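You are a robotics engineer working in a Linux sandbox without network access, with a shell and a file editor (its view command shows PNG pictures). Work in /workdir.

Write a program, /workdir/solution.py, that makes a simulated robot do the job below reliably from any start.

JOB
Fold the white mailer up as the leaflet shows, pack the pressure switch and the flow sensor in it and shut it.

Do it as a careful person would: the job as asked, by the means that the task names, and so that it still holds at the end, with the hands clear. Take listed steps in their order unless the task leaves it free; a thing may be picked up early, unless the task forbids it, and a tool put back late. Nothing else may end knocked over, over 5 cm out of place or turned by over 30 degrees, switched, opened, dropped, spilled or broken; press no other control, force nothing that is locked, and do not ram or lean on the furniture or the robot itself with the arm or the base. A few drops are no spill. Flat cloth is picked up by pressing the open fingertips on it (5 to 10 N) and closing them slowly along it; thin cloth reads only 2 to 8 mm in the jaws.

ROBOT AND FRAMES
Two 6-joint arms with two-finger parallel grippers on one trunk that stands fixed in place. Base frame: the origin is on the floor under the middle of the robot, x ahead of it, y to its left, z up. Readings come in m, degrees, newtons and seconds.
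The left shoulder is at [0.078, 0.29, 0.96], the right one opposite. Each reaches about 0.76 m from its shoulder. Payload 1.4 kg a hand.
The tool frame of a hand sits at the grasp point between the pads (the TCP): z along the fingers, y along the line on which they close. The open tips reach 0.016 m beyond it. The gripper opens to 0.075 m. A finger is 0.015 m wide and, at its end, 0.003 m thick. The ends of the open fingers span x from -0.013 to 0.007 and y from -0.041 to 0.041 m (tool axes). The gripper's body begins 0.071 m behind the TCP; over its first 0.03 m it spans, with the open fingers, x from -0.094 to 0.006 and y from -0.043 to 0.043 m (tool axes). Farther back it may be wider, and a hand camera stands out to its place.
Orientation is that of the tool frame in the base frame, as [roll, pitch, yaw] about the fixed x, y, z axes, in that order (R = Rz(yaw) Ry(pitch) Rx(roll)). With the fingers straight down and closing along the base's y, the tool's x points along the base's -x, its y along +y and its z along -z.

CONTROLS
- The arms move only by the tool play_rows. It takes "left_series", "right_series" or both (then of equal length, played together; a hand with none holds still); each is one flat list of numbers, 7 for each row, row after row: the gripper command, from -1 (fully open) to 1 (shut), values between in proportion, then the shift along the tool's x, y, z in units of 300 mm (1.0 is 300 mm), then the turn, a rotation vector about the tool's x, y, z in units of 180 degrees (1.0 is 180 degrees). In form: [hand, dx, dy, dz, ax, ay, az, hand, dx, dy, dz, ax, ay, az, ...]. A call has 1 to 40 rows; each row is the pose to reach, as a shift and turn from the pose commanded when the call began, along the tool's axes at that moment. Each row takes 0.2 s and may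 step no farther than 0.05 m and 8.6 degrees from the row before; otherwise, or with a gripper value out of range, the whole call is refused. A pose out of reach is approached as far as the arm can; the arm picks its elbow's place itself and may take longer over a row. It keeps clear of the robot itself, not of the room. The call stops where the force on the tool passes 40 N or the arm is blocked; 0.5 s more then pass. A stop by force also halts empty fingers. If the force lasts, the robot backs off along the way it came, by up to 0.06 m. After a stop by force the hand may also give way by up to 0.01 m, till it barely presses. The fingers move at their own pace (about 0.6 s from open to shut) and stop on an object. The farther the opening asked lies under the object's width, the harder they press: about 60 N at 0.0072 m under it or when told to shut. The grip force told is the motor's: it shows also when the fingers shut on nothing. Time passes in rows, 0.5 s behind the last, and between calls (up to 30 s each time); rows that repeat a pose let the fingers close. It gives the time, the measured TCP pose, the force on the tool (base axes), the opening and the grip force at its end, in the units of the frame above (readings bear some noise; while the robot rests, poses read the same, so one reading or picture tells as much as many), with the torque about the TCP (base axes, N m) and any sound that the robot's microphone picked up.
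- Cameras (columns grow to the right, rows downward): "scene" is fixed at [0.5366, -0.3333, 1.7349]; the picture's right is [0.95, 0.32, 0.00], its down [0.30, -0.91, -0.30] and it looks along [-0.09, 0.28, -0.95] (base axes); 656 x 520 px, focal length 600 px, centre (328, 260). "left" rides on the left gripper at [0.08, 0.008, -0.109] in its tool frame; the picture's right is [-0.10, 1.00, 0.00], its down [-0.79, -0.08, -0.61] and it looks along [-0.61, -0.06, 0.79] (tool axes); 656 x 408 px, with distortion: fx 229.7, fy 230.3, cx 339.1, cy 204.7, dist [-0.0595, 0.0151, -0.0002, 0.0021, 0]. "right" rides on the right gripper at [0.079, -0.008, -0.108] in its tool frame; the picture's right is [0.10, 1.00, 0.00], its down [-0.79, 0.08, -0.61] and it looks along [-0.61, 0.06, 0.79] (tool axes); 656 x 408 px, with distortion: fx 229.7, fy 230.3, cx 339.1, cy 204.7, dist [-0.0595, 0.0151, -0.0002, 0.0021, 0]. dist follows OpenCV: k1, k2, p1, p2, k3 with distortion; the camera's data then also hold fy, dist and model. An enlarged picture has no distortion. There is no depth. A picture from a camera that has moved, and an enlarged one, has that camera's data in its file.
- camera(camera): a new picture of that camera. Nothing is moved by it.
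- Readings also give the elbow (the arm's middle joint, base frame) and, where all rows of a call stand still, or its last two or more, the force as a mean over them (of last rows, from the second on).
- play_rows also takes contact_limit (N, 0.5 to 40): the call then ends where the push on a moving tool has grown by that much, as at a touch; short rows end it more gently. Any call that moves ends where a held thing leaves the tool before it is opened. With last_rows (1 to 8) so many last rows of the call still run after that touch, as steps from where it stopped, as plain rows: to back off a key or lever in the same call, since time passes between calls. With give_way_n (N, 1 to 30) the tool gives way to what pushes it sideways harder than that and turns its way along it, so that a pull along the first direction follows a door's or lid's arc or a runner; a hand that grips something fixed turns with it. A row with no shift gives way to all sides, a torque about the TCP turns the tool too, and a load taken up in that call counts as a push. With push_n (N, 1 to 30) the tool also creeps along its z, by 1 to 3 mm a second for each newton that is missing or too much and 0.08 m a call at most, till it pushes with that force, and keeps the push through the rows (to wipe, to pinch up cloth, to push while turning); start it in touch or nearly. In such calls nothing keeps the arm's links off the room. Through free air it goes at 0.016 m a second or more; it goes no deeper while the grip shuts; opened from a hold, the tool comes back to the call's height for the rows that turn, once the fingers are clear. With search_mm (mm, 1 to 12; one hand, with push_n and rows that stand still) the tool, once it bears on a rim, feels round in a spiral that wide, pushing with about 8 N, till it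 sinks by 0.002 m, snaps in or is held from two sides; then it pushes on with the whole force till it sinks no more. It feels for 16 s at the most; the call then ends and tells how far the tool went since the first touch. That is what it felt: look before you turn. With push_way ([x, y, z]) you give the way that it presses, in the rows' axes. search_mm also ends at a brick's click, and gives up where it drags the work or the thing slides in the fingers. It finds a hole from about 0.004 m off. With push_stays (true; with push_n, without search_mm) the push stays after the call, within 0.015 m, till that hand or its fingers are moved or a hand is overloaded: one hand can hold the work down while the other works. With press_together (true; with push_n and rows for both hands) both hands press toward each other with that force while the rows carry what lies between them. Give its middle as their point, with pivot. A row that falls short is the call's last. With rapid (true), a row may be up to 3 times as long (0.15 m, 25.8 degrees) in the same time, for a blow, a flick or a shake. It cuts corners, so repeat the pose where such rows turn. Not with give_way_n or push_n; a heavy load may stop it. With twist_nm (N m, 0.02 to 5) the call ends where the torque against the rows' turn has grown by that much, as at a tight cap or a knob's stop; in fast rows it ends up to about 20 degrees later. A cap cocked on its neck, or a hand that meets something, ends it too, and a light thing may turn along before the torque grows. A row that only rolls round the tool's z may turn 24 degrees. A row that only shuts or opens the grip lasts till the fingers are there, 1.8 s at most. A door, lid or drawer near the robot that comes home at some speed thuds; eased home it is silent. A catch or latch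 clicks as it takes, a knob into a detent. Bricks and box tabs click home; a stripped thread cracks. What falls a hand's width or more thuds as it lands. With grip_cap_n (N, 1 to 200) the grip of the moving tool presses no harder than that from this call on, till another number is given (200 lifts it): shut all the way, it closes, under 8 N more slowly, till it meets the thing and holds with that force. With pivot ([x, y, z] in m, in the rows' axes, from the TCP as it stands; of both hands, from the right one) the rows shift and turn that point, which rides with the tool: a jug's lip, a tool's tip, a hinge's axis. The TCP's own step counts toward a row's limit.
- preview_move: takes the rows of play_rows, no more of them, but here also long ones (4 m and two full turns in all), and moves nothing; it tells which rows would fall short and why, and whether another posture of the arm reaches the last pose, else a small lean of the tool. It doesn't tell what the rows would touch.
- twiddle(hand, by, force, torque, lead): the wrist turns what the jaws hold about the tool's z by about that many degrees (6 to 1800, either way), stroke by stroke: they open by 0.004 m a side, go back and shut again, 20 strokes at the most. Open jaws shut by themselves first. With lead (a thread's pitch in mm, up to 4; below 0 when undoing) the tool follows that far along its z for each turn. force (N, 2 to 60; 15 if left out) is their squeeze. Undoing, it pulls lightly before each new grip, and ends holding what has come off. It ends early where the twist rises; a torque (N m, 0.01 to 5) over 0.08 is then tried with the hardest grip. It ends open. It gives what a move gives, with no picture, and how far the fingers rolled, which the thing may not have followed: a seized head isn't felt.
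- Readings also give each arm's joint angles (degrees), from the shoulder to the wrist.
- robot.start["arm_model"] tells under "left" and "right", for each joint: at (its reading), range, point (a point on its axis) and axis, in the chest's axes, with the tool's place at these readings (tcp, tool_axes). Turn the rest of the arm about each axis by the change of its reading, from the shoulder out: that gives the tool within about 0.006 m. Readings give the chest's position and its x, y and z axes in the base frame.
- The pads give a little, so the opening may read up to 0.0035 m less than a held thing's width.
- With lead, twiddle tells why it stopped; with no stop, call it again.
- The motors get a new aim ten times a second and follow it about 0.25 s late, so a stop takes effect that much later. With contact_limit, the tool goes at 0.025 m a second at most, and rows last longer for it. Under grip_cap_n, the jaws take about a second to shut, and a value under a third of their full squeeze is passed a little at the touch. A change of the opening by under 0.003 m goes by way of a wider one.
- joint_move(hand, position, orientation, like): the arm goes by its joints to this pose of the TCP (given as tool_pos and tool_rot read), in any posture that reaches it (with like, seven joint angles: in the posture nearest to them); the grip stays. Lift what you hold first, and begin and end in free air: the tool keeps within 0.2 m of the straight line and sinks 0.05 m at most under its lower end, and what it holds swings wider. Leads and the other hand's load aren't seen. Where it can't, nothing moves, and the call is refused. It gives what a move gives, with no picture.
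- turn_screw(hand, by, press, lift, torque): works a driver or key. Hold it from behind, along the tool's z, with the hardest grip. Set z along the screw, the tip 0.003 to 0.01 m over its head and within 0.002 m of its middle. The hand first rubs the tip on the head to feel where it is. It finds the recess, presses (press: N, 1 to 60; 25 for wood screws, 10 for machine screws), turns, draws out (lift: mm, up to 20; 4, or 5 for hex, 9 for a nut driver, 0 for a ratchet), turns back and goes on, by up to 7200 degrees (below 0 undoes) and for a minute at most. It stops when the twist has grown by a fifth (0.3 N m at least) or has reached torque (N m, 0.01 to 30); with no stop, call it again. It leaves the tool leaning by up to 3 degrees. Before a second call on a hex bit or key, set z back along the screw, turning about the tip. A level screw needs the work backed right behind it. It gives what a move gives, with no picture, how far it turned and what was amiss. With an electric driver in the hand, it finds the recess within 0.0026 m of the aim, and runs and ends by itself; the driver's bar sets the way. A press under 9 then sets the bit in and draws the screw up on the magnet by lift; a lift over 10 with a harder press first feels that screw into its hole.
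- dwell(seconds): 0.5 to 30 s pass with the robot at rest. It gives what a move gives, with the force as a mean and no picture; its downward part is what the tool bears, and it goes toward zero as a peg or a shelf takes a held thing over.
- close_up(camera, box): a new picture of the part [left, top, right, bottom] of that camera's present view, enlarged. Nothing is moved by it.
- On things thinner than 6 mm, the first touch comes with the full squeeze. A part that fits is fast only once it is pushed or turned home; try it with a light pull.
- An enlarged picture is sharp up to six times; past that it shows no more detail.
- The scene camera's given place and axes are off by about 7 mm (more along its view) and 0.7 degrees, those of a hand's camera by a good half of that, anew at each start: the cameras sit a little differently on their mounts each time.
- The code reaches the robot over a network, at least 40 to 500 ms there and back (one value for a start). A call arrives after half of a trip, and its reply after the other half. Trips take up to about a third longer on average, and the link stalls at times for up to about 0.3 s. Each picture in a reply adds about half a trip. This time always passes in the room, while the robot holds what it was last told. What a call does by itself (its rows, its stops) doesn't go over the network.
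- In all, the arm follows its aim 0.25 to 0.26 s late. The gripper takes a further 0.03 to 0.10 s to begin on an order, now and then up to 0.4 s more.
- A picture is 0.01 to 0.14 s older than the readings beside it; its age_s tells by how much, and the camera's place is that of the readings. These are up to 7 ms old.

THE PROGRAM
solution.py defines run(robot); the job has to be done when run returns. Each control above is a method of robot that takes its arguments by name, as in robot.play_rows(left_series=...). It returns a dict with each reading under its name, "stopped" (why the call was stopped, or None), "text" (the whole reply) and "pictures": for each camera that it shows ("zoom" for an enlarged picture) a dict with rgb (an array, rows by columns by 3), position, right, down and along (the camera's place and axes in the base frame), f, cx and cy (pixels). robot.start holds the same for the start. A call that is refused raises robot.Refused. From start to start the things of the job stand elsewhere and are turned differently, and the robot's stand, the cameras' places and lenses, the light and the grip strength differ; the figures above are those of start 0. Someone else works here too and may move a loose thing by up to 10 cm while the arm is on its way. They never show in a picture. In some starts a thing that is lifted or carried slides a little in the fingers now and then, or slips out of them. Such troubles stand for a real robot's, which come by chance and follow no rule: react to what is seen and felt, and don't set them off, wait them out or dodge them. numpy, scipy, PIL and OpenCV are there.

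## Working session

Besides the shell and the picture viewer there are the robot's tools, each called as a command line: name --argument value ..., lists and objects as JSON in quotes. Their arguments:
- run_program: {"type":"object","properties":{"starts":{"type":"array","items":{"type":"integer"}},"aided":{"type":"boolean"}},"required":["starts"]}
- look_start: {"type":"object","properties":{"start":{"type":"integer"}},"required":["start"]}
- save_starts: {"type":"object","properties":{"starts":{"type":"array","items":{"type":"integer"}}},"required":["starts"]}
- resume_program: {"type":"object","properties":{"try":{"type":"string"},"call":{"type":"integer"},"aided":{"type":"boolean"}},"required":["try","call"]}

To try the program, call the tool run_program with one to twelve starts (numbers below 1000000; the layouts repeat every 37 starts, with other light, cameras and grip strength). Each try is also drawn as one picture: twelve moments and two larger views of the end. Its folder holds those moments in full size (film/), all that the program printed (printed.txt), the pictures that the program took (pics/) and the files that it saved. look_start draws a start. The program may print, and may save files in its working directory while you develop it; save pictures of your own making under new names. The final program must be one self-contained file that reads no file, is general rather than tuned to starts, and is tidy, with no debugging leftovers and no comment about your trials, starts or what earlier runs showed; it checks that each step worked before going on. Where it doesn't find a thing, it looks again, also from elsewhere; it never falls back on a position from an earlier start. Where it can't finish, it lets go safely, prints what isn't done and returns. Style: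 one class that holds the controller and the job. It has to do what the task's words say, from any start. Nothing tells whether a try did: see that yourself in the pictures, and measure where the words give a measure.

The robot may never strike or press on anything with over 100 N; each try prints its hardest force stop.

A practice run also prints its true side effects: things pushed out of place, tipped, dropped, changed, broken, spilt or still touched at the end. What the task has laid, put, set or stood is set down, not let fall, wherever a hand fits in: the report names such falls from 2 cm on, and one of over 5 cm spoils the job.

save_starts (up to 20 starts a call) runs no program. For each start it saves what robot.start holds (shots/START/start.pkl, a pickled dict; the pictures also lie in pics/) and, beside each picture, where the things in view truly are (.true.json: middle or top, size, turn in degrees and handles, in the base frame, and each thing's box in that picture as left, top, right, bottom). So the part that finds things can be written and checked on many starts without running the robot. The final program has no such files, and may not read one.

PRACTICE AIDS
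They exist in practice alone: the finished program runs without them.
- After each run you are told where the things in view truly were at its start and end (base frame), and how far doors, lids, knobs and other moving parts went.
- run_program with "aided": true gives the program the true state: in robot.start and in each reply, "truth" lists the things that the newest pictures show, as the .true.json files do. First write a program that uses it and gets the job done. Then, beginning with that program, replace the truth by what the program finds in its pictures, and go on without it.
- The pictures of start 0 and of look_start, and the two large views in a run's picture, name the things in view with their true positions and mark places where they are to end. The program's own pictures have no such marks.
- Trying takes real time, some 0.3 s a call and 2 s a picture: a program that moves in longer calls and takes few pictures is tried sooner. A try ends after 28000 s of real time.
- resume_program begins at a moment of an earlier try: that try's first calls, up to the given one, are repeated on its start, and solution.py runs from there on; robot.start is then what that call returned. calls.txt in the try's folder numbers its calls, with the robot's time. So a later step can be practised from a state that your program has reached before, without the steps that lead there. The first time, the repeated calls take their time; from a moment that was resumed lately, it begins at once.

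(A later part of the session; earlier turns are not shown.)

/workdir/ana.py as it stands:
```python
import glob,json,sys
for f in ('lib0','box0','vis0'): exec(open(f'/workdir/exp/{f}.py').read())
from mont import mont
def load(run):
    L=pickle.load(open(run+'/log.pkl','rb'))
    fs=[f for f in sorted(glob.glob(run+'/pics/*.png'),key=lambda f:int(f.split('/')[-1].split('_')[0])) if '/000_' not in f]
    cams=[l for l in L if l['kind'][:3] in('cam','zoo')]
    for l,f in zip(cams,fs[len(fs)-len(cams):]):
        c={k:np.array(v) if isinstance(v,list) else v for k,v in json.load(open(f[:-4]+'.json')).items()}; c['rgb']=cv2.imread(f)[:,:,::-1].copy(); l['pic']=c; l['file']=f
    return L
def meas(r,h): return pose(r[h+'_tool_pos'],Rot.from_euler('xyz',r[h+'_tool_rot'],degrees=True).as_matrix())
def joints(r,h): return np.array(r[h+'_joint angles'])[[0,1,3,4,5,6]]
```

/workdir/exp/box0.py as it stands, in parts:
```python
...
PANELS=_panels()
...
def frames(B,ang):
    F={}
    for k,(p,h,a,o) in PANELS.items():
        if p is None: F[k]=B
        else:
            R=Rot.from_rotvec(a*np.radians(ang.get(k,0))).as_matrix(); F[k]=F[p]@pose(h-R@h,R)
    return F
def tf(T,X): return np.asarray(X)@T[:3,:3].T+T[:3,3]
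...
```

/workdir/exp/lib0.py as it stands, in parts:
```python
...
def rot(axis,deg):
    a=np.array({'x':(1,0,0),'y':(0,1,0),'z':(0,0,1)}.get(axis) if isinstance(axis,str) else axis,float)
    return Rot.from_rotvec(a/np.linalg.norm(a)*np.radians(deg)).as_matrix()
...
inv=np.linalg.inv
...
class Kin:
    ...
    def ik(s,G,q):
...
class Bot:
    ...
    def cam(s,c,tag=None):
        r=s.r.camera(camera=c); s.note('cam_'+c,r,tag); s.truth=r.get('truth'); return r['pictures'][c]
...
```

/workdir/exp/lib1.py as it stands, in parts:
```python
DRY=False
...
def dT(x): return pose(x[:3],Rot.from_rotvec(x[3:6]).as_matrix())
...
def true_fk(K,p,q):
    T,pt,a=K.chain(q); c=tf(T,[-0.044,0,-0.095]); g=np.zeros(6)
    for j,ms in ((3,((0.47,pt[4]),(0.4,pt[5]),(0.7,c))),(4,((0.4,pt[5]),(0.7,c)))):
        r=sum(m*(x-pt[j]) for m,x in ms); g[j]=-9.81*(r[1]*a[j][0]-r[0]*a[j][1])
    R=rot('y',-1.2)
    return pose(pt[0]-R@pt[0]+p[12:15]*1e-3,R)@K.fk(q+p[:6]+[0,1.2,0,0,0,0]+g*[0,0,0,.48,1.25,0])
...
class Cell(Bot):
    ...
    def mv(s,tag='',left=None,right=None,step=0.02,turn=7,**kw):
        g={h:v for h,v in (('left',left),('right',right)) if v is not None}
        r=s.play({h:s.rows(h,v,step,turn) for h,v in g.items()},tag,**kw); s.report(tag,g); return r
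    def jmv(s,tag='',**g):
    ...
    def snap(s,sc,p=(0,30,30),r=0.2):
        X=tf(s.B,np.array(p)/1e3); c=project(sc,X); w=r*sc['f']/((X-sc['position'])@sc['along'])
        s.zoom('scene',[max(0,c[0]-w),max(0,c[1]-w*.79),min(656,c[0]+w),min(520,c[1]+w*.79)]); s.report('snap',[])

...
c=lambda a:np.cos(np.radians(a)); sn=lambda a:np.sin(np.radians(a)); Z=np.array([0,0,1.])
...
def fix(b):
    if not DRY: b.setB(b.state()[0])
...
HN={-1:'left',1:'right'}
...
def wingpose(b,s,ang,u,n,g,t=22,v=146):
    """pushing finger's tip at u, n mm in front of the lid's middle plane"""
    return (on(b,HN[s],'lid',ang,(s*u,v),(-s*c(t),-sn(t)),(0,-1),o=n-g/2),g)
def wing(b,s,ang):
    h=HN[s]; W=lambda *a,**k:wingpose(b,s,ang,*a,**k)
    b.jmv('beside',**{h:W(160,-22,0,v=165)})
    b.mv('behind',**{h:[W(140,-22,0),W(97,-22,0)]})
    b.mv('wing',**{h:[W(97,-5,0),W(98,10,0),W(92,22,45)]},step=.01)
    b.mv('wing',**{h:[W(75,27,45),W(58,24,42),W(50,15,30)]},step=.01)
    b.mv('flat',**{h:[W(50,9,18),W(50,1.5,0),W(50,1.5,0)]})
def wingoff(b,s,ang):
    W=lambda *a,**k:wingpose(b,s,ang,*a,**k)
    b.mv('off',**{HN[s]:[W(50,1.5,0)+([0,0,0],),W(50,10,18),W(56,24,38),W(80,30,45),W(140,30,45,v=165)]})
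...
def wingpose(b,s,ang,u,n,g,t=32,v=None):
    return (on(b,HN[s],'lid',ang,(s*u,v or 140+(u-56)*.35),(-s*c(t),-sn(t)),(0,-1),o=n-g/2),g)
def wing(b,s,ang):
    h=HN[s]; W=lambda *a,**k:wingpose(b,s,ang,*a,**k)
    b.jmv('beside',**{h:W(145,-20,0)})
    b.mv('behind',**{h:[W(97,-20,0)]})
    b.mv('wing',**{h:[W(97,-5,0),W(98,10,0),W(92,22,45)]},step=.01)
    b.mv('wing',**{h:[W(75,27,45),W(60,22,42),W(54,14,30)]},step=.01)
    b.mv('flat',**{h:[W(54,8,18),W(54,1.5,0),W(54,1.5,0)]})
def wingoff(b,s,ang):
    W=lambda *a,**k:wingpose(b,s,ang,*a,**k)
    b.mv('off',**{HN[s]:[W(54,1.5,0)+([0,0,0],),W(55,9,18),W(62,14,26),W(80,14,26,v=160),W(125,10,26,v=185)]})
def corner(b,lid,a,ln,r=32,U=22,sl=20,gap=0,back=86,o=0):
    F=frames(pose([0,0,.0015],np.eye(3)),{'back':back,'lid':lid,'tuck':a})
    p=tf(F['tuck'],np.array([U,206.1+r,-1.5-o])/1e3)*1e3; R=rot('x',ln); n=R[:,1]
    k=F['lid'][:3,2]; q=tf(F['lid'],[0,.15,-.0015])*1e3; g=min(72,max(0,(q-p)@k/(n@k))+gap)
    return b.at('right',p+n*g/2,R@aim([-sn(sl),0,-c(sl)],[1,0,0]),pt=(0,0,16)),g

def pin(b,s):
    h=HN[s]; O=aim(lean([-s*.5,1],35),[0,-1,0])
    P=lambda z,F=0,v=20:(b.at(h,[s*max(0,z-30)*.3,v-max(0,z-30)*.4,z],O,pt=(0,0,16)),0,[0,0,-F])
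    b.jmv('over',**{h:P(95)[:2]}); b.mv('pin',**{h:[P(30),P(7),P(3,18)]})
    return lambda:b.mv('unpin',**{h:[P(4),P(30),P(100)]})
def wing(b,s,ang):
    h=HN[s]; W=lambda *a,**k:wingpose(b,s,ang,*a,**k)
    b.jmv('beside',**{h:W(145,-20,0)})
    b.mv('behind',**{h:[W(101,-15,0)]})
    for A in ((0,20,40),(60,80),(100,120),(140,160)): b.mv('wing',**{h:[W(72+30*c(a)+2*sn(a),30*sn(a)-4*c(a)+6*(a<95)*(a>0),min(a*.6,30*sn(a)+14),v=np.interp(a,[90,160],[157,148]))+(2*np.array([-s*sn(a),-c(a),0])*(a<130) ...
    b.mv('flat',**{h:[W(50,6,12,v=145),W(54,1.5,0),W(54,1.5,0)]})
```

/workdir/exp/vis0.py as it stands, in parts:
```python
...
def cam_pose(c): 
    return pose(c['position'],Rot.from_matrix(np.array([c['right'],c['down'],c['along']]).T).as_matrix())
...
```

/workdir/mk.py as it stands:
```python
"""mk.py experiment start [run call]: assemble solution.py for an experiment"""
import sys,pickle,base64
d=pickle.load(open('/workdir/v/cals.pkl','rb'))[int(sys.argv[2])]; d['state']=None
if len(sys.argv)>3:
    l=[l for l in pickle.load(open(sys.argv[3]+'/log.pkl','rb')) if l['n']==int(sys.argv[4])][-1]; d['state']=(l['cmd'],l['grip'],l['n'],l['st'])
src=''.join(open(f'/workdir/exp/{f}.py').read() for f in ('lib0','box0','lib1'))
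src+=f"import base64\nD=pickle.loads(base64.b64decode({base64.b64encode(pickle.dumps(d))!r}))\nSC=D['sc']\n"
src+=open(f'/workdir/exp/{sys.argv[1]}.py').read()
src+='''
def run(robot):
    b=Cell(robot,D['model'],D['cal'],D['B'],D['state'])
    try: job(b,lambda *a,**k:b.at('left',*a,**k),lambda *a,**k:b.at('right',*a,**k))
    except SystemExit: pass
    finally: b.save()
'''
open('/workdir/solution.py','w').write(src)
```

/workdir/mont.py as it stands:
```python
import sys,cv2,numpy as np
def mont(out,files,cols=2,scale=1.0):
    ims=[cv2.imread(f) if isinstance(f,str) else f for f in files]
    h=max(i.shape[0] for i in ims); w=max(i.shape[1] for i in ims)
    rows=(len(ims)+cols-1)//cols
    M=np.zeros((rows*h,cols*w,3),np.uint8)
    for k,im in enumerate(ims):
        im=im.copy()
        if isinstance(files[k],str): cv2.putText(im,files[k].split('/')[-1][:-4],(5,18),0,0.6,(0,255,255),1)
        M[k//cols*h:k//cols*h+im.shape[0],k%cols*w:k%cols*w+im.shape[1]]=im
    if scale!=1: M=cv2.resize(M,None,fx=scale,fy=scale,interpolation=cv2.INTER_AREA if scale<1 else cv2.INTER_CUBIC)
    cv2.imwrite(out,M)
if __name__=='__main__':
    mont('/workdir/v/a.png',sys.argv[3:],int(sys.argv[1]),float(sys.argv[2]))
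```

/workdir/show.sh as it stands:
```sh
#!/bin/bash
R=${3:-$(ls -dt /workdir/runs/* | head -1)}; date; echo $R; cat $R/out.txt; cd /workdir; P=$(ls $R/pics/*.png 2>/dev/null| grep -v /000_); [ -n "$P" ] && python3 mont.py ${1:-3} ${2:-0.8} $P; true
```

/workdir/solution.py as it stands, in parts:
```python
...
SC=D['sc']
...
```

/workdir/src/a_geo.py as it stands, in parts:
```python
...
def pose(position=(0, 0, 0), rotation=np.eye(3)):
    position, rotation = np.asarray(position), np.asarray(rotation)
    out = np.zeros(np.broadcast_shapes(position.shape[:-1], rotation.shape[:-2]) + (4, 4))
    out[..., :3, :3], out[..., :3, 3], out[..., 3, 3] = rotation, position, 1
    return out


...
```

resume_program --try "055_start14" --call 214 --aided true

```text
start 14: the program ran to its end; ended at 314 s after 4 calls; force stops 0; side effects: mailer is still touched; mailer lid is still touched; mailer right dust is still touched; picture: runs/056_start14/film.png
truly, at the start (base frame, m): white mailer middle [0.365, 0.002, 0.741], turned -73.0 degrees; pressure switch middle [0.685, -0.111, 0.754], turned -123.0 degrees; white mailer inside top [0.369, 0.003, 0.743], turned -73.0 degrees; flow sensor middle [0.755, -0.166, 0.754], turned -133.0 degrees; white mailer left front ear middle [0.26, 0.076, 0.741], turned to -0.0 degrees (shut 90.0, open 0.0); white mailer left outer wall middle [0.332, 0.108, 0.741], turned to -0.0 degrees (shut 90.0, open 0.0); white mailer left wall top middle [0.323, 0.137, 0.741], turned to -0.0 degrees (shut 90.0, open 0.0); white mailer left inner wall middle [0.314, 0.166, 0.741], turned to -0.0 degrees (shut 90.0, open 0.0); white mailer front wall middle [0.29, -0.022, 0.741], turned to 0.0 degrees (shut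 90.0, open 0.0); white mailer left back ear middle [0.408, 0.123, 0.741], turned to 0.0 degrees (shut 90.0, open 0.0); white mailer back wall middle [0.441, 0.025, 0.741], turned to -0.0 degrees (shut 90.0, open 0.0); white mailer right front ear middle [0.322, -0.119, 0.741], turned to -0.0 degrees (shut 90.0, open 0.0); white mailer left lid wing middle [0.487, 0.136, 0.741], turned to 0.0 degrees (shut 90.0, open 0.0); white mailer right outer wall middle [0.398, -0.104, 0.741], turned to -0.0 degrees (shut 90.0, open 0.0); white mailer lid middle [0.514, 0.048, 0.741], turned to -0.0 degrees (shut 90.0, open 0.0); white mailer right back ear middle [0.47, -0.073, 0.741], turned to 0.0 degrees (shut 90.0, open 0.0)
truly, at the end (base frame, m): white mailer middle [0.424, 0.026, 0.741], turned -86.0 degrees; pressure switch middle [0.686, -0.112, 0.754], turned -123.0 degrees; white mailer inside top [0.428, 0.027, 0.743], turned -86.0 degrees; flow sensor middle [0.757, -0.167, 0.754], turned -133.0 degrees; white mailer right lid wing middle [0.478, -0.04, 0.85], turned to 96.0 degrees (shut 90.0, open 0.0); white mailer back wall middle [0.479, 0.03, 0.769], turned to 84.0 degrees (shut 90.0, open 0.0); white mailer front wall middle [0.373, 0.023, 0.769], turned to 90.2 degrees (shut 90.0, open 0.0); white mailer right wall top middle [0.43, -0.054, 0.796], turned to 90.9 degrees (shut 90.0, open 0.0); white mailer left inner wall middle [0.42, 0.103, 0.77], turned to 87.0 degrees (shut 90.0, open 0.0); white mailer right inner wall middle [0.429, -0.05, 0.77], turned to 88.3 degrees (shut 90.0, open 0.0); white mailer left back ear middle [0.451, 0.108, 0.77], turned to 89.4 degrees (shut 90.0, open 0.0); white mailer left outer wall middle [0.419, 0.11, 0.769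], turned to 89.5 degrees (shut 90.0, open 0.0); white mailer right back ear middle [0.461, -0.052, 0.77], turned to 89.4 degrees (shut 90.0, open 0.0); white mailer left wall top middle [0.419, 0.107, 0.796], turned to 92.3 degrees (shut 90.0, open 0.0); white mailer right outer wall middle [0.43, -0.057, 0.769], turned to 89.5 degrees (shut 90.0, open 0.0); white mailer left front ear middle [0.39, 0.105, 0.767], turned to 89.4 degrees (shut 90.0, open 0.0)
truly, parts that move: white mailer left front ear turns from 90 (shut) to 0 (open) degrees: -0 at the start, -0 to 89.4 on the way, 89.4 at the end; white mailer left outer wall turns from 90 (shut) to 0 (open) degrees: -0 at the start, -0 to 89.7 on the way, 89.5 at the end; white mailer left wall top turns from 90 (shut) to 0 (open) degrees: -0 at the start, -0 to 92.4 on the way, 92.3 at the end; white mailer left inner wall turns from 90 (shut) to 0 (open) degrees: -0 at the start, -0 to 104.4 on the way, 87 at the end; white mailer front wall turns from 90 (shut) to 0 (open) degrees: 0 at the start, 0 to 90.3 on the way, 90.2 at the end; white mailer left back ear turns from 90 (shut) to 0 (open) degrees: 0 at the start, 0 to 89.4 on the way, 89.4 at the end; white mailer back wall turns from 90 (shut) to 0 (open) degrees: -0 at the start, -0 to 85.2 on the way, 84 at the end; white mailer right front ear turns from 90 (shut) to 0 (open) degrees: -0 at the start, -0 to 89.4 on the way, 89.4 at the end
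```

```bash
cd /workdir; ./show.sh 2 0.9
```

```text
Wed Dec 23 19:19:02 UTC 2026
/workdir/runs/056_start14
217 snap: box[-1 3 1] -86 0 | wing_r=96
218 peek: | lid=-6
```

View /workdir/v/a.png

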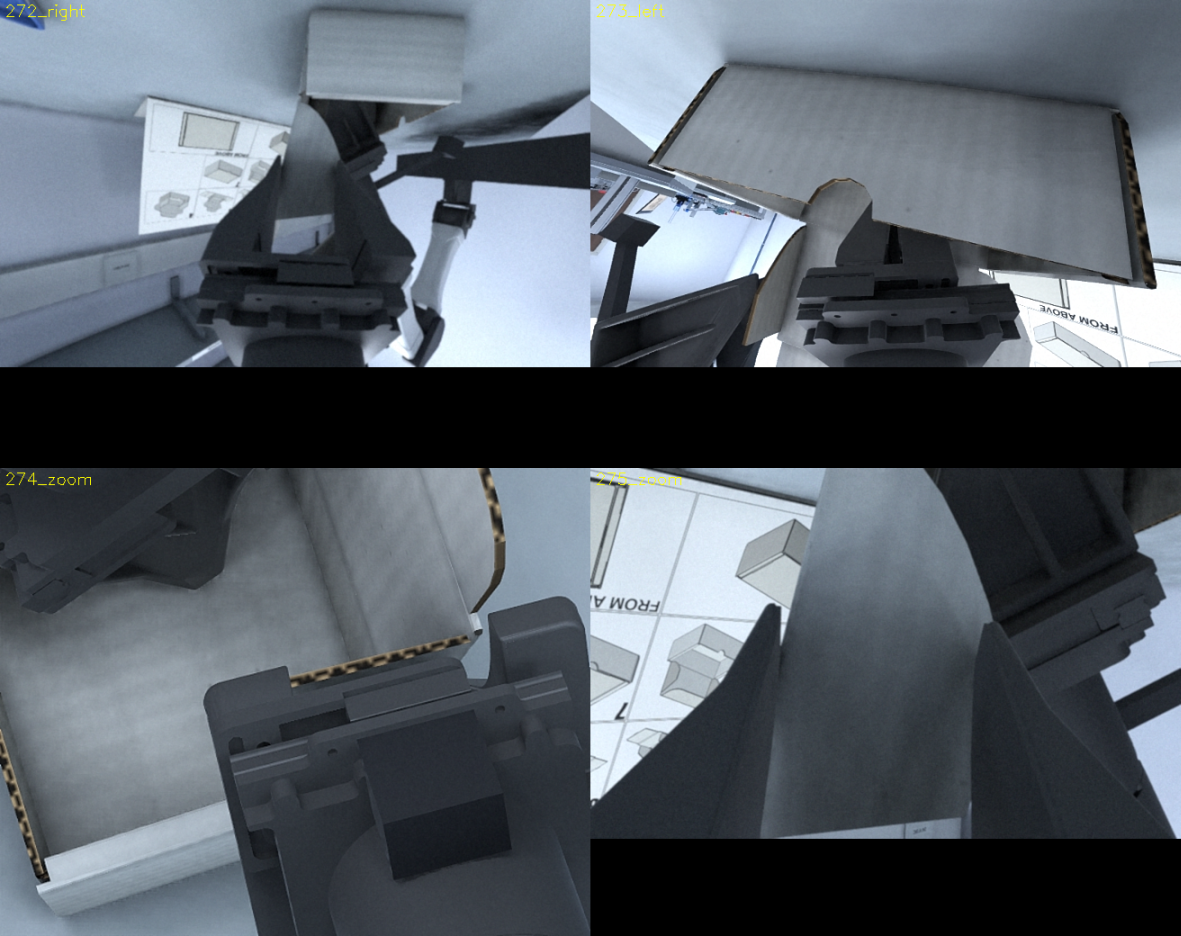

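```bash
cd /workdir; cat > ovl.py <<'E'
import sys,json,glob
for f in ('lib0','box0','vis0','lib1'): exec(open(f'/workdir/exp/{f}.py').read())
D=pickle.load(open('v/cals.pkl','rb'))[14]; R_='runs/056_start14'
L=pickle.load(open(R_+'/log.pkl','rb')); ims=[]
ang={'front':90,'back':84,'lid':-6,'wing_r':96,**{k+s:90 for k in('outer_','top_','inner_','fear_','bear_') for s in 'lr'}}
B=pose([.424,.026,.7415],rot('z',-86))
for l in L:
    if l['kind'] in('cam_right','cam_left'):
        h=l['kind'][4:]; f=sorted(glob.glob(R_+f'/pics/*_{h}.png'))[-1]; cm=json.load(open(f[:-3]+'json')); im=cv2.resize(cv2.imread(f),None,fx=2,fy=2)
        r=l['last']; T=pose(r[h+'_tool_pos'],Rot.from_euler('xyz',r[h+'_tool_rot'],degrees=True).as_matrix()); K=Kin(D['model'][h],np.array([0,0,.96]))
        q=K.ik(T,np.array(r[h+'_joint angles'])[[0,1,3,4,5,6]])[0]; p=D['cal'][h]; print(h,q,p)
        cm={k:np.array(v) if isinstance(v,list) else v for k,v in cm.items()}
        C=true_fk(K,p,q)@inv(T)@cam_pose(cm)@dT(np.r_[p[6:9]/1e3,np.radians(p[9:12])])
        for k,F in frames(B,ang).items():
            o=PANELS[k][3]; P=np.concatenate([np.linspace(a,b,8) for a,b in zip(o,np.roll(o,-1,0))])
            if k[:3] not in('fea','bea','inn'): cv2.polylines(im,[((pix(cm,tf(inv(C)@F,P))*2+.5)*16).astype('i4')],True,(0,0,255),1,16,4)
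        ims.append(im[:620])
cv2.imwrite('v/a.png',np.vstack(ims))
E
python3 ovl.py; cat cal4.py | head -45
```

```text
right [ 17.7  38.2  93.2  23.8  35.8 -59.4] [-0.3  0.3  0.2  2.2 -0.5 -1.5 -2.9  1.3 -1.3  0.1  0.2  0.2 11.3  1.4  1. ]
left [ 34.7  39.3 113.3  -5.8  95.9  40.6] [ 0.1  0.2  0.2 -1.   0.1  0.2  0.1 -0.9  3.4  0.2  0.   0.  -0.8 -0.2  4.2]
from ana import *
D=pickle.load(open('v/cal.pkl','rb'))
def grav(K,q):
    T,p,a=K.chain(q)
    coms=[(1,1.3,(p[1]+p[2])/2),(2,0.9,(p[2]+p[3])/2),(3,0.47,p[4]),(4,0.4,p[5]),(5,0.7,tf(T,[-0.044,0,-0.095]))]
    return np.array([sum(np.cross(c-p[j],[0,0,-9.81*m]) for i,m,c in coms if i>=j) for j in range(6)])
r=np.pi/180*1e3
sets=[]
for key,v in D.items():
    K=Kin(v['m'],np.array([0,0,.96])); d=[x for x in v['d'] if x['n']>0.9*x['nv']]; F={}; Y=[]; O=[]
    for x in d:
        T,p,a=K.chain(x['q']); G=grav(K,x['q']); g=(G*a).sum(1); Tt=x['Ct']@inv(x['C'])@T; o=T[:3,3]
        Y.append(np.r_[(Tt-T)[:3,3]*1e3,np.degrees(rv(Tt[:3,:3]@T[:3,:3].T))])
        tw=lambda a,p:np.r_[np.cross(a,o-p)*r,a]; sh=lambda a:np.r_[a,0,0,0]
        J=np.array([tw(a[j],p[j]) for j in range(6)]); q=np.radians(x['q']-[30,30,100,50,90,0])
        O.append(np.array(list(J*3)+[sh(e)*4 for e in T[:3,:3].T]+[tw(e,x['C'][:3,3])*.5 for e in T[:3,:3].T]+[sh(e)*20 for e in np.eye(3)]).T)
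        f={}
        for j in range(6):
            f[f'flex{j+1}']=J[j]*g[j]; f[f'play{j+1}']=J[j]*np.tanh(g[j]/.1); f[f'dir{j+1}']=J[j]*(x['q']-x['qc'])[j]; f[f'scale{j+1}']=J[j]*q[j]; f[f'bend{j+1}']=tw(G[j]-g[j]*a[j],p[j])
        for i,n in enumerate('xyz'):
            e=np.eye(3)[i]; f['mount'+n]=tw(e,p[0]); f['mflex'+n]=tw(e,p[0])*G[0][i]; f['mounts'+n]=tw(e,p[0])*(1 if key[1]=='left' else -1); f['rotw'+n]=tw(e,o); f['rott'+n]=tw(T[:3,i],o)
        for k in f: F.setdefault(k,[]).append(f[k])
    sets.append((F,np.array(Y),np.array(O)))
W=np.array([2,2,2,10,10,10.])
def ev(names):
    n=len(sets); A=[];
    for i,(F,Y,O) in enumerate(sets):
        a=np.zeros((len(Y),6,15*n+len(names))); a[:,:,15*i:15*i+15]=O
        for j,k in enumerate(names): a[:,:,15*n+j]=F[k]
        A.append(a)
    A=np.concatenate(A); Y=np.concatenate([s[1] for s in sets]); a=(A*W[:,None]).reshape(-1,A.shape[2])
    p=np.linalg.solve(a.T@a+np.eye(a.shape[1]),a.T@(Y*W).ravel()); E=Y-A@p
    return ((E*W)**2).mean(),E.std(0),p[15*n:],p[:15*n].reshape(n,15)*np.r_[[3]*6,[4]*3,[.5]*3,[20]*3]
np.set_printoptions(precision=2)
if __name__=='__main__':
  cur=[]
  for it in range(10):
    res={k:ev(cur+[k]) for k in sets[0][0] if k not in cur}
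    o=sorted(res,key=lambda k:res[k][0]); cur.append(o[0])
    print([(k,round(float(res[k][0]),2)) for k in o[:3]],*res[o[0]][1:3])
  print(res[o[0]][3])
```

View /workdir/v/a.png

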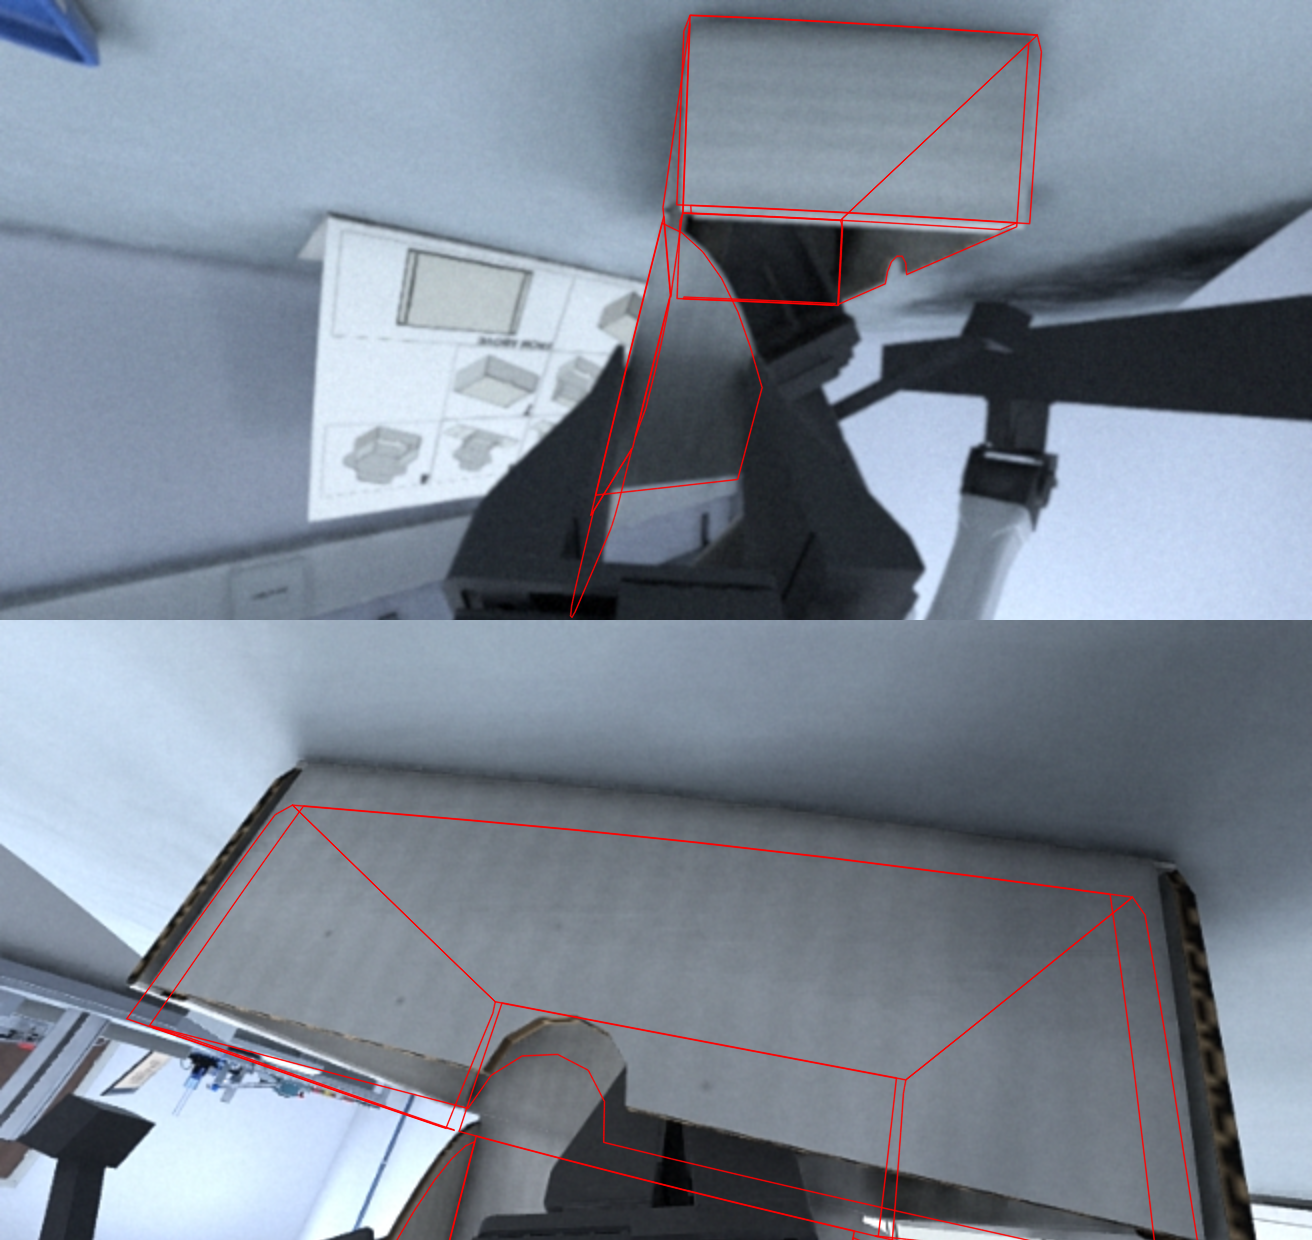

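```bash
cd /workdir; sed -i 's/min(a\*.6,30\*sn(a)+14)/min(a*.9,30*sn(a)+32)/; s/W(50,6,12,v=145)/W(50,7,24,v=145)/' exp/lib1.py
cat > exp/e20.py <<'E'
def job(b,L,R):
    fix(b); ang={'back':85,'lid':0}
    wing(b,1,ang); wingoff(b,1,ang); b.snap(SC,(0,30,80),.15); b.mv('unpin',left=[(L([0,20,4]),0,[0,0,0]),L([0,20,30]),L([-21,-8,100])]); b.jmv('beside',left=wingpose(b,-1,ang,155,20,0))
    up=pin(b,1); b.snap(SC,(0,30,80),.15); fix(b)
    wing(b,-1,ang); up(); b.jmv('aside',right=R([110,-60,150])); b.snap(SC,(0,30,80),.15)
    for l in (15,25,35,44): b.mv('lower',left=[wingpose(b,-1,{'back':88,'lid':l},54,1.5,0)+([0,0,-3],)])
    b.snap(SC,(0,30,80),.15)
    C=lambda *a,**k:corner(b,*a,back=89,**k)
    b.jmv('above',right=C(44,0,10,o=40,U=60,gap=20)); b.mv('behind',right=[C(44,0,10,o=8,gap=30)])
    for A in ((0,15),(30,),(45,),(60,75),(90,105),(120,)): b.mv('tuck',right=[C(44,a,10+a/12,gap=np.interp(a,[0,90,120],[30,10,0]))+(4*np.array([0,-c(a+60),-sn(a+60)]),) for a in A],step=.01)
    b.cam('right'); b.snap(SC,(0,30,80),.15)
E
python3 mk.py e20 14 runs/055_start14 209; python3 dry.py 14
```

```text
time 55 calls 38
```

resume_program --try "055_start14" --call 209 --aided true

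```text
start 14: the program ran to its end; ended at 330 s after 14 calls; force stops 0; side effects: mailer is still touched; mailer right dust is still touched; picture: runs/057_start14/film.png
truly, at the start (base frame, m): white mailer middle [0.365, 0.002, 0.741], turned -73.0 degrees; pressure switch middle [0.685, -0.111, 0.754], turned -123.0 degrees; white mailer inside top [0.369, 0.003, 0.743], turned -73.0 degrees; flow sensor middle [0.755, -0.166, 0.754], turned -133.0 degrees; white mailer left front ear middle [0.26, 0.076, 0.741], turned to -0.0 degrees (shut 90.0, open 0.0); white mailer left outer wall middle [0.332, 0.108, 0.741], turned to -0.0 degrees (shut 90.0, open 0.0); white mailer left wall top middle [0.323, 0.137, 0.741], turned to -0.0 degrees (shut 90.0, open 0.0); white mailer left inner wall middle [0.314, 0.166, 0.741], turned to -0.0 degrees (shut 90.0, open 0.0); white mailer front wall middle [0.29, -0.022, 0.741], turned to 0.0 degrees (shut 90.0, open 0.0); white mailer left back ear middle [0.408, 0.123, 0.741], turned to 0.0 degrees (shut 90.0, open 0.0); white mailer back wall middle [0.441, 0.025, 0.741], turned to -0.0 degrees (shut 90.0, open 0.0); white mailer right front ear middle [0.322, -0.119, 0.741], turned to -0.0 degrees (shut 90.0, open 0.0); white mailer left lid wing middle [0.487, 0.136, 0.741], turned to 0.0 degrees (shut 90.0, open 0.0); white mailer right outer wall middle [0.398, -0.104, 0.741], turned to -0.0 degrees (shut 90.0, open 0.0); white mailer lid middle [0.514, 0.048, 0.741], turned to -0.0 degrees (shut 90.0, open 0.0); white mailer right back ear middle [0.47, -0.073, 0.741], turned to 0.0 degrees (shut 90.0, open 0.0)
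truly, at the end (base frame, m): white mailer middle [0.443, 0.055, 0.75], turned -95.0 degrees; pressure switch middle [0.686, -0.112, 0.754], turned -123.0 degrees; flow sensor middle [0.757, -0.167, 0.754], turned -133.0 degrees; white mailer right inner wall middle [0.44, -0.021, 0.778], turned to 89.5 degrees (shut 90.0, open 0.0); white mailer right outer wall middle [0.44, -0.028, 0.777], turned to 89.4 degrees (shut 90.0, open 0.0); white mailer front wall middle [0.396, 0.059, 0.785], turned to 90.1 degrees (shut 90.0, open 0.0); white mailer right front ear middle [0.411, -0.022, 0.78], turned to 89.4 degrees (shut 90.0, open 0.0); white mailer back wall middle [0.501, 0.05, 0.768], turned to 83.6 degrees (shut 90.0, open 0.0); white mailer right back ear middle [0.472, -0.028, 0.772], turned to 89.4 degrees (shut 90.0, open 0.0); white mailer right wall top middle [0.444, -0.026, 0.804], turned to 89.8 degrees (shut 90.0, open 0.0); white mailer left wall top middle [0.459, 0.134, 0.804], turned to 90.8 degrees (shut 90.0, open 0.0); white mailer left lid wing middle [0.536, 0.139, 0.841], turned to -1.1 degrees (shut 90.0, open 0.0); white mailer left inner wall middle [0.454, 0.131, 0.778], turned to 88.5 degrees (shut 90.0, open 0.0); white mailer right lid wing middle [0.506, -0.012, 0.847], turned to 121.5 degrees (shut 90.0, open 0.0); white mailer left outer wall middle [0.454, 0.138, 0.777], turned to 89.4 degrees (shut 90.0, open 0.0); white mailer left front ear middle [0.425, 0.137, 0.78], turned to 89.4 degrees (shut 90.0, open 0.0)
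truly, parts that move: white mailer left front ear turns from 90 (shut) to 0 (open) degrees: -0 at the start, -0 to 89.4 on the way, 89.4 at the end; white mailer left outer wall turns from 90 (shut) to 0 (open) degrees: -0 at the start, -0 to 89.7 on the way, 89.4 at the end; white mailer left wall top turns from 90 (shut) to 0 (open) degrees: -0 at the start, -0 to 92.4 on the way, 90.8 at the end; white mailer left inner wall turns from 90 (shut) to 0 (open) degrees: -0 at the start, -0 to 104.4 on the way, 88.5 at the end; white mailer front wall turns from 90 (shut) to 0 (open) degrees: 0 at the start, 0 to 90.3 on the way, 90.1 at the end; white mailer left back ear turns from 90 (shut) to 0 (open) degrees: 0 at the start, 0 to 89.4 on the way, 89.4 at the end; white mailer back wall turns from 90 (shut) to 0 (open) degrees: -0 at the start, -0 to 85.2 on the way, 83.6 at the end; white mailer right front ear turns from 90 (shut) to 0 (open) degrees: -0 at the start, -0 to 89.4 on the way, 89.4 at the end
```

```bash
cd /workdir; ./show.sh 4 0.5
```

```text
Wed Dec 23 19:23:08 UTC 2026
/workdir/runs/057_start14
210 beside: R c[145 82 119] t[146.9 83.2 118.5] F[-1.3 -0.5 -0.7] o0 box[0 0 1] -88 0 |
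211 behind: R c[101 76 104] t[101.4 75. 103.3] F[-0. 0.6 0.2] o0 box[0 1 1] -88 0 | wing_r=1
212 wing: R c[96 56 107] t[97.4 57.6 106.4] F[-2.1 -1.1 -0.5] o36 | wing_r=52
213 wing: R c[79 57 107] t[79.4 55.6 105.8] F[-1. -0.4 0.8] o62 | wing_r=85
214 wing: R c[59 61 103] t[58. 61.4 103.9] F[-1.4 0.9 -0.7] o58 | lid=-2 wing_r=119
215 wing: R c[44 67 97] t[46.3 62.2 97.4] F[-3.1 1.9 -2.1] o42 | back=84 lid=-4 wing_r=141
216 flat: R c[54 58 89] t[51. 61.5 93.5] F[0.9 -1.1 -1.6] o6 box[0 3 1] -90 0 | lid=1 wing_r=172
217 off: R c[125 66 134] t[125.9 66.3 132.5] F[0.8 -0.9 1.1] o26 | wing_r=90
218 snap: |
219 unpin: L c[-21 -8 100] t[-19.4 -6.8 99.2] F[-2.2 -2.2 4.6] o0 box[1 3 1] -90 0 | lid=-1
220 beside: L c[-155 42 126] t[-155.9 43. 126. ] F[1. -0.8 -0.2] o0 |
221 over: R c[20 -6 95] t[20.6 -6.4 93.7] F[0.8 -0.1 1.4] o0 box[-29 0 1] -91 0 |
222 pin: R c[0 20 3] t[-1.5 24.5 5.9] F[-0.3 -1.3 -18.6] o0 box[-29 23 10] -95 9 | inner_l=88 inner_r=90 outer_l=89 top_l=91 top_r=90 wing_r=121
223 snap: |
UNREACH left [  -2.7   72.9   24.5   88.    32.8 -103.9] 57.72311774404833
```

View /workdir/v/a.png

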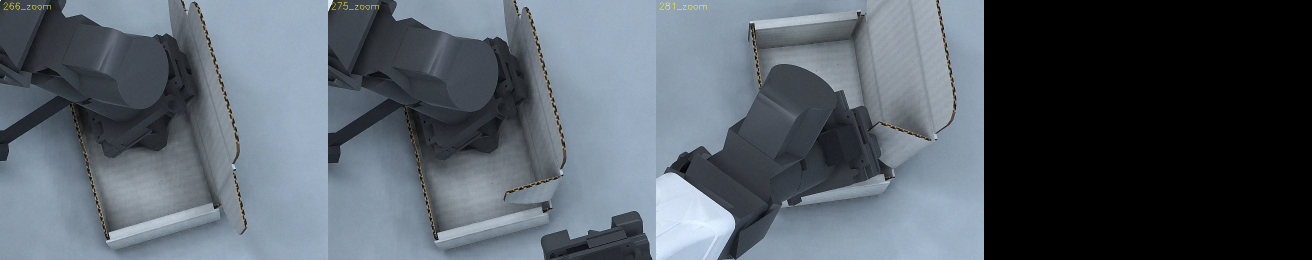

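```bash
cd /workdir; cat > exp/e20.py <<'E'
def brace(F,at,hold,down): F=np.array(F,float); return np.r_[-F-down*Z,np.cross(np.array(at)-hold,-F)/1e3]
def job(b,L,R):
    ang={'back':87,'lid':0}; H=lambda s,l=0:wingpose(b,s,{'back':87,'lid':l},52,1.5,0,v=143)
    b.mv('unpin',left=[(L([0,20,4]),0,[0,0,0]),L([0,20,30]),L([-21,-8,100])]); b.mv('hold',right=[H(1)+([0,0,-10],)])
    b.jmv('beside',left=wingpose(b,-1,ang,155,20,0)); b.snap(SC,(0,30,80),.15)
    s=-1; W=lambda *a,**k:wingpose(b,s,ang,*a,**k)
    b.mv('behind',left=[W(145,-20,0),W(101,-15,0)])
    f=lambda a:2*np.array([-s*sn(a),-c(a),0])*(0<a<130)
    for A in ((0,20,40),(60,80),(100,120),(140,160)): b.mv('wing',left=[W(72+30*c(a)+2*sn(a),30*sn(a)-4*c(a)+6*(a<95)*(a>0),min(a*.9,30*sn(a)+32),v=np.interp(a,[90,160],[157,145]))+(f(a),) for a in A],right=[H(1)+(brace(f(a)*.7,[-90,50,105],[52,55,93],10),) for a in A])
    b.mv('flat',left=[W(50,7,24,v=143),H(-1),H(-1)],right=[H(1)+([0,0,-4],)]); b.snap(SC,(0,30,80),.15)
    for l in (15,30,44): b.mv('lower',**{HN[s]:[H(s,l)+([0,0,-3],)] for s in HN})
    b.snap(SC,(0,30,80),.15); wingoff(b,1,{'back':87,'lid':44}); b.snap(SC,(0,30,80),.15)
    C=lambda *a,**k:corner(b,*a,back=87,**k)
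    b.jmv('above',right=C(44,0,10,o=40,U=110,gap=20)); b.mv('behind',right=[C(44,0,10,o=30,gap=20),C(44,0,10,o=8,gap=30)])
    for A in ((0,15),(30,),(45,),(60,75),(90,105),(120,)): b.mv('tuck',right=[C(44,a,10+a/12,gap=np.interp(a,[0,90,120],[30,10,0]))+(4*np.array([0,-c(a+60),-sn(a+60)]),) for a in A],step=.01)
    b.cam('right'); b.snap(SC,(0,30,80),.15)
E
python3 mk.py e20 14 runs/057_start14 216; python3 dry.py 14
```

```text
time 34 calls 26
```

resume_program --try "057_start14" --call 216 --aided true

```text
start 14: the program ran to its end; ended at 348 s after 27 calls; force stops 0; side effects: mailer lid is still touched; mailer flap is still touched; mailer left dust is still touched; picture: runs/058_start14/film.png
truly, at the start (base frame, m): white mailer middle [0.365, 0.002, 0.741], turned -73.0 degrees; pressure switch middle [0.685, -0.111, 0.754], turned -123.0 degrees; white mailer inside top [0.369, 0.003, 0.743], turned -73.0 degrees; flow sensor middle [0.755, -0.166, 0.754], turned -133.0 degrees; white mailer left front ear middle [0.26, 0.076, 0.741], turned to -0.0 degrees (shut 90.0, open 0.0); white mailer left outer wall middle [0.332, 0.108, 0.741], turned to -0.0 degrees (shut 90.0, open 0.0); white mailer left wall top middle [0.323, 0.137, 0.741], turned to -0.0 degrees (shut 90.0, open 0.0); white mailer left inner wall middle [0.314, 0.166, 0.741], turned to -0.0 degrees (shut 90.0, open 0.0); white mailer front wall middle [0.29, -0.022, 0.741], turned to 0.0 degrees (shut 90.0, open 0.0); white mailer left back ear middle [0.408, 0.123, 0.741], turned to 0.0 degrees (shut 90.0, open 0.0); white mailer back wall middle [0.441, 0.025, 0.741], turned to -0.0 degrees (shut 90.0, open 0.0); white mailer right front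 ear middle [0.322, -0.119, 0.741], turned to -0.0 degrees (shut 90.0, open 0.0); white mailer left lid wing middle [0.487, 0.136, 0.741], turned to 0.0 degrees (shut 90.0, open 0.0); white mailer right outer wall middle [0.398, -0.104, 0.741], turned to -0.0 degrees (shut 90.0, open 0.0); white mailer lid middle [0.514, 0.048, 0.741], turned to -0.0 degrees (shut 90.0, open 0.0); white mailer right back ear middle [0.47, -0.073, 0.741], turned to 0.0 degrees (shut 90.0, open 0.0)
truly, at the end (base frame, m): white mailer middle [0.433, 0.03, 0.748], turned -83.0 degrees; pressure switch middle [0.686, -0.112, 0.754], turned -123.0 degrees; white mailer inside top [0.437, 0.031, 0.749], turned -83.0 degrees; flow sensor middle [0.757, -0.167, 0.754], turned -133.0 degrees; white mailer left lid wing middle [0.446, 0.085, 0.829], turned to 172.0 degrees (shut 90.0, open 0.0); white mailer left wall top middle [0.43, 0.111, 0.803], turned to 91.3 degrees (shut 90.0, open 0.0); white mailer tuck flap middle [0.401, 0.026, 0.88], turned to 5.4 degrees (shut 90.0, open 0.0); white mailer left inner wall middle [0.427, 0.106, 0.776], turned to 87.9 degrees (shut 90.0, open 0.0); white mailer left outer wall middle [0.426, 0.114, 0.776], turned to 89.5 degrees (shut 90.0, open 0.0); white mailer lid middle [0.455, 0.033, 0.831], turned to 53.4 degrees (shut 90.0, open 0.0); white mailer left front ear middle [0.398, 0.107, 0.778], turned to 89.4 degrees (shut 90.0, open 0.0); white mailer right lid wing middle [0.45, -0.036, 0.817], turned to 103.3 degrees (shut 90.0, open 0.0); white mailer back wall middle [0.487, 0.037, 0.769], turned to 90.2 degrees (shut 90.0, open 0.0); white mailer right wall top middle [0.45, -0.049, 0.803], turned to 90.8 degrees (shut 90.0, open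 0.0); white mailer front wall middle [0.386, 0.024, 0.782], turned to 90.2 degrees (shut 90.0, open 0.0); white mailer right inner wall middle [0.446, -0.045, 0.776], turned to 88.4 degrees (shut 90.0, open 0.0)
truly, parts that move: white mailer left front ear turns from 90 (shut) to 0 (open) degrees: -0 at the start, -0 to 89.4 on the way, 89.4 at the end; white mailer left outer wall turns from 90 (shut) to 0 (open) degrees: -0 at the start, -0 to 89.5 on the way, 89.5 at the end; white mailer left wall top turns from 90 (shut) to 0 (open) degrees: -0 at the start, -0 to 92.4 on the way, 91.3 at the end; white mailer left inner wall turns from 90 (shut) to 0 (open) degrees: -0 at the start, -0 to 87.9 on the way, 87.9 at the end; white mailer front wall turns from 90 (shut) to 0 (open) degrees: 0 at the start, 0 to 90.3 on the way, 90.2 at the end; white mailer left back ear turns from 90 (shut) to 0 (open) degrees: 0 at the start, 0 to 89.4 on the way, 89.4 at the end; white mailer back wall turns from 90 (shut) to 0 (open) degrees: -0 at the start, -0 to 90.2 on the way, 90.2 at the end; white mailer right front ear turns from 90 (shut) to 0 (open) degrees: -0 at the start, -0 to 89.4 on the way, 89.4 at the end
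```

```bash
cd /workdir; ./show.sh 4 0.5
```

```text
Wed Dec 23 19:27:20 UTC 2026
/workdir/runs/058_start14
217 unpin: L c[-21 -8 100] t[-19.6 -7. 99.6] F[-1.1 -1.4 3. ] o0 box[1 3 1] -90 0 | lid=2 wing_r=172
218 hold: R c[52 55 93] t[51.9 55.8 91.6] F[1.9 -0.4 -8.9] o6 box[2 2 1] -91 0 | lid=4
219 beside: L c[-155 38 126] t[-156.2 39. 125.2] F[1.2 -0.2 -0.4] o0 | top_l=91
220 snap: |
221 behind: L c[-101 72 105] t[-101.7 72.1 103.4] F[-0.6 -0.1 0.7] o0 | wing_l=2
222 wing: L c[-96 53 107] t[-96.8 53.7 106. ] F[0.9 -1.7 0.6] o36 R c[52 55 93] t[52. 53.5 91.6] F[1.5 0.7 -9.1] o6 box[4 -2 2] -88 0 | wing_l=41
223 wing: L c[-79 53 107] t[-79.3 50.3 106.1] F[1.6 0.4 0.5] o62 R c[52 55 93] t[50.9 52.7 91.7] F[1.3 0.4 -8.5] o6 box[4 -3 1] -88 0 | wing_l=79
224 wing: L c[-59 58 102] t[-57.5 57.7 103.5] F[1.7 1. -0.8] o58 R c[52 55 93] t[50.5 52.5 91.5] F[1.8 -0.7 -8. ] o6 box[3 -2 2] -89 0 | wing_l=117
225 wing: L c[-44 63 94] t[-46.5 58.7 93.6] F[2.2 1.6 -1.4] o42 R c[52 55 93] t[52.1 53.9 91.5] F[1.4 0.1 -9.1] o6 box[2 -1 2] -90 0 | wing_l=141
226 flat: L c[-52 55 93] t[-49.3 55.5 93.4] F[-3.2 -0.2 1.6] o5 R c[52 55 93] t[51. 53.5 93.1] F[1.2 0.3 -3.8] o6 box[3 -2 1] -88 0 | lid=3 wing_l=172
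227 snap: |
228 lower: L c[-52 45 92] t[-50.2 43. 91.9] F[-2.3 -0. -2.5] o5 R c[52 45 92] t[50.9 41.9 92.7] F[-1.4 2.3 -4.7] o6 box[3 -3 1] -88 0 | back=88 lid=14
229 lower: L c[-52 37 88] t[-49.9 33.4 88.3] F[-1.5 0.7 -3.2] o5 R c[52 37 88] t[50. 31.7 88.5] F[-1.3 3.1 -5.9] o6 box[3 -2 1] -88 0 | lid=29
230 lower: L c[-52 29 83] t[-48.7 25.3 82.7] F[-2.3 1. -2.1] o5 R c[52 29 83] t[50. 23.8 82.4] F[-4.2 5.7 -6.5] o6 | lid=43
231 snap: |
232 off: R c[125 5 118] t[125.8 6.3 116.9] F[1.8 -1.6 1.8] o26 box[3 3 2] -86 1 | back=89 wing_r=103
233 snap: |
234 above: R c[110 9 185] t[109.8 8.9 185.3] F[0.2 0.2 -0.9] o20 box[3 4 2] -86 1 |
235 behind: R c[22 -10 165] t[22.2 -10.9 163. ] F[0.6 -0.4 1.9] o30 | tuck=1
236 tuck: R c[22 -19 154] t[22.3 -17. 153.8] F[0. -1.8 -2.5] o36 box[3 3 1] -87 0 | tuck=13
237 tuck: R c[22 -20 148] t[20.8 -11.7 150.9] F[-0. -2.3 -3.9] o41 |
238 tuck: R c[22 -20 141] t[19.3 -7.3 147.4] F[-0.2 -1.7 -5.9] o46 | back=90 inner_l=88 lid=44 tuck=16
239 tuck: R c[22 -17 126] t[15.1 7.7 140.3] F[-0.4 -2.3 -6.6] o48 box[2 4 1] -87 0 | tuck=5
240 tuck: R c[22 -11 112] t[13.6 12.2 135.3] F[-4.1 6.9 -17.2] o40 box[-1 9 5] -85 4 | lid=49
241 tuck: R c[22 -8 107] t[11.4 16.6 132.7] F[-3.9 7.9 -17.4] o32 box[-5 12 8] -83 7 | lid=53
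243 snap: box[-5 12 8] -83 8 |
```

View /workdir/v/a.png

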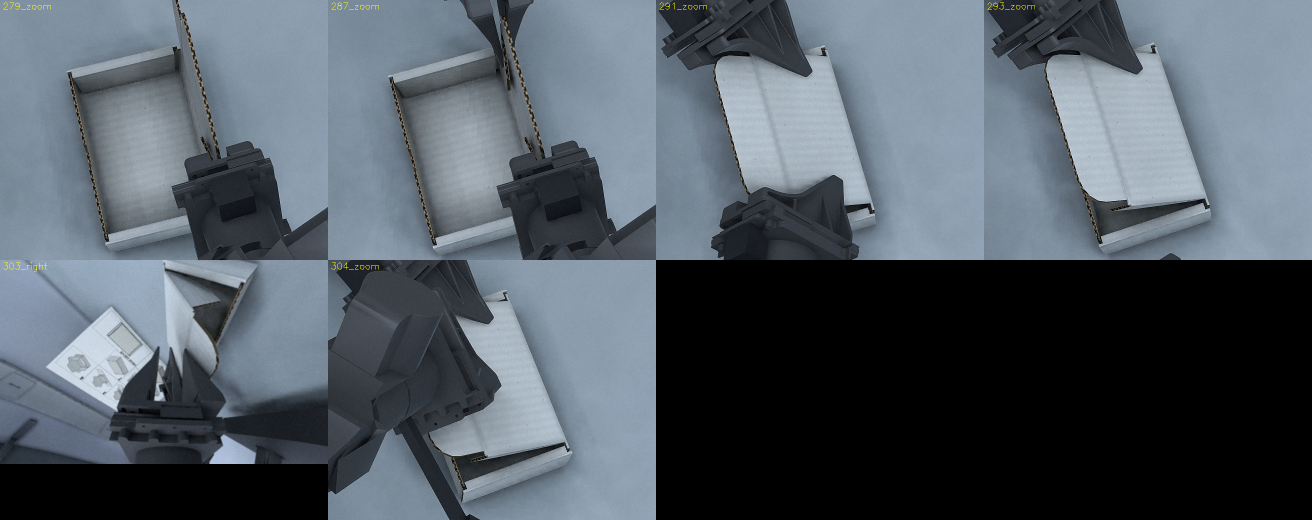

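```bash
cd /workdir; cat > exp/e20.py <<'E'
def brace(F,at,hold,down): F=np.array(F,float); return np.r_[-F-down*Z,np.cross(np.array(at)-hold,-F)/1e3]
def job(b,L,R):
    fix(b); H=lambda s,l=0:(b.goal[HN[s]],0)
    C=lambda *a,**k:corner(b,*a,back=89,r=36,U=5,**k)
    b.mv('behind',right=[C(43,0,20,o=8,gap=20)])
    f=lambda a:np.interp(a,[0,25,75,120],[1,7,7,2])*np.array([0,-c(a*.85+42),-sn(a*.85+42)])
    for A in ((0,15),(30,),(45,),(60,),(75,),(90,),(105,),(125,)): b.mv('tuck',right=[C(43,a,20,gap=np.interp(a,[0,80],[20,0]))+(f(a),) for a in A],left=[H(-1)+(brace(f(a)*[0,.7,0],[5,-35,125],[-52,28,83],3),) for a in A],step=.01)
    b.cam('right'); b.snap(SC,(0,30,80),.15)
    if not DRY and b.ang['tuck']<105: return
    wingoff(b,-1,{'back':89,'lid':43}); b.cam('left')
    for l in (55,65,76): b.mv('lower',right=[C(l,125,20+(l-43)*.7)+([0,0,-4],)])
    b.cam('left'); b.snap(SC,(0,30,80),.15)
E
python3 mk.py e20 14 runs/058_start14 235; python3 dry.py 14
```

```text
242 tuck {'arms': (38, 'body-web')}
243 tuck {'arms': (32, 'body-web')}
244 tuck {'arms': (26, 'body-web')}
247 off {'arms': (26, 'body-web')}
time 15 calls 15
```

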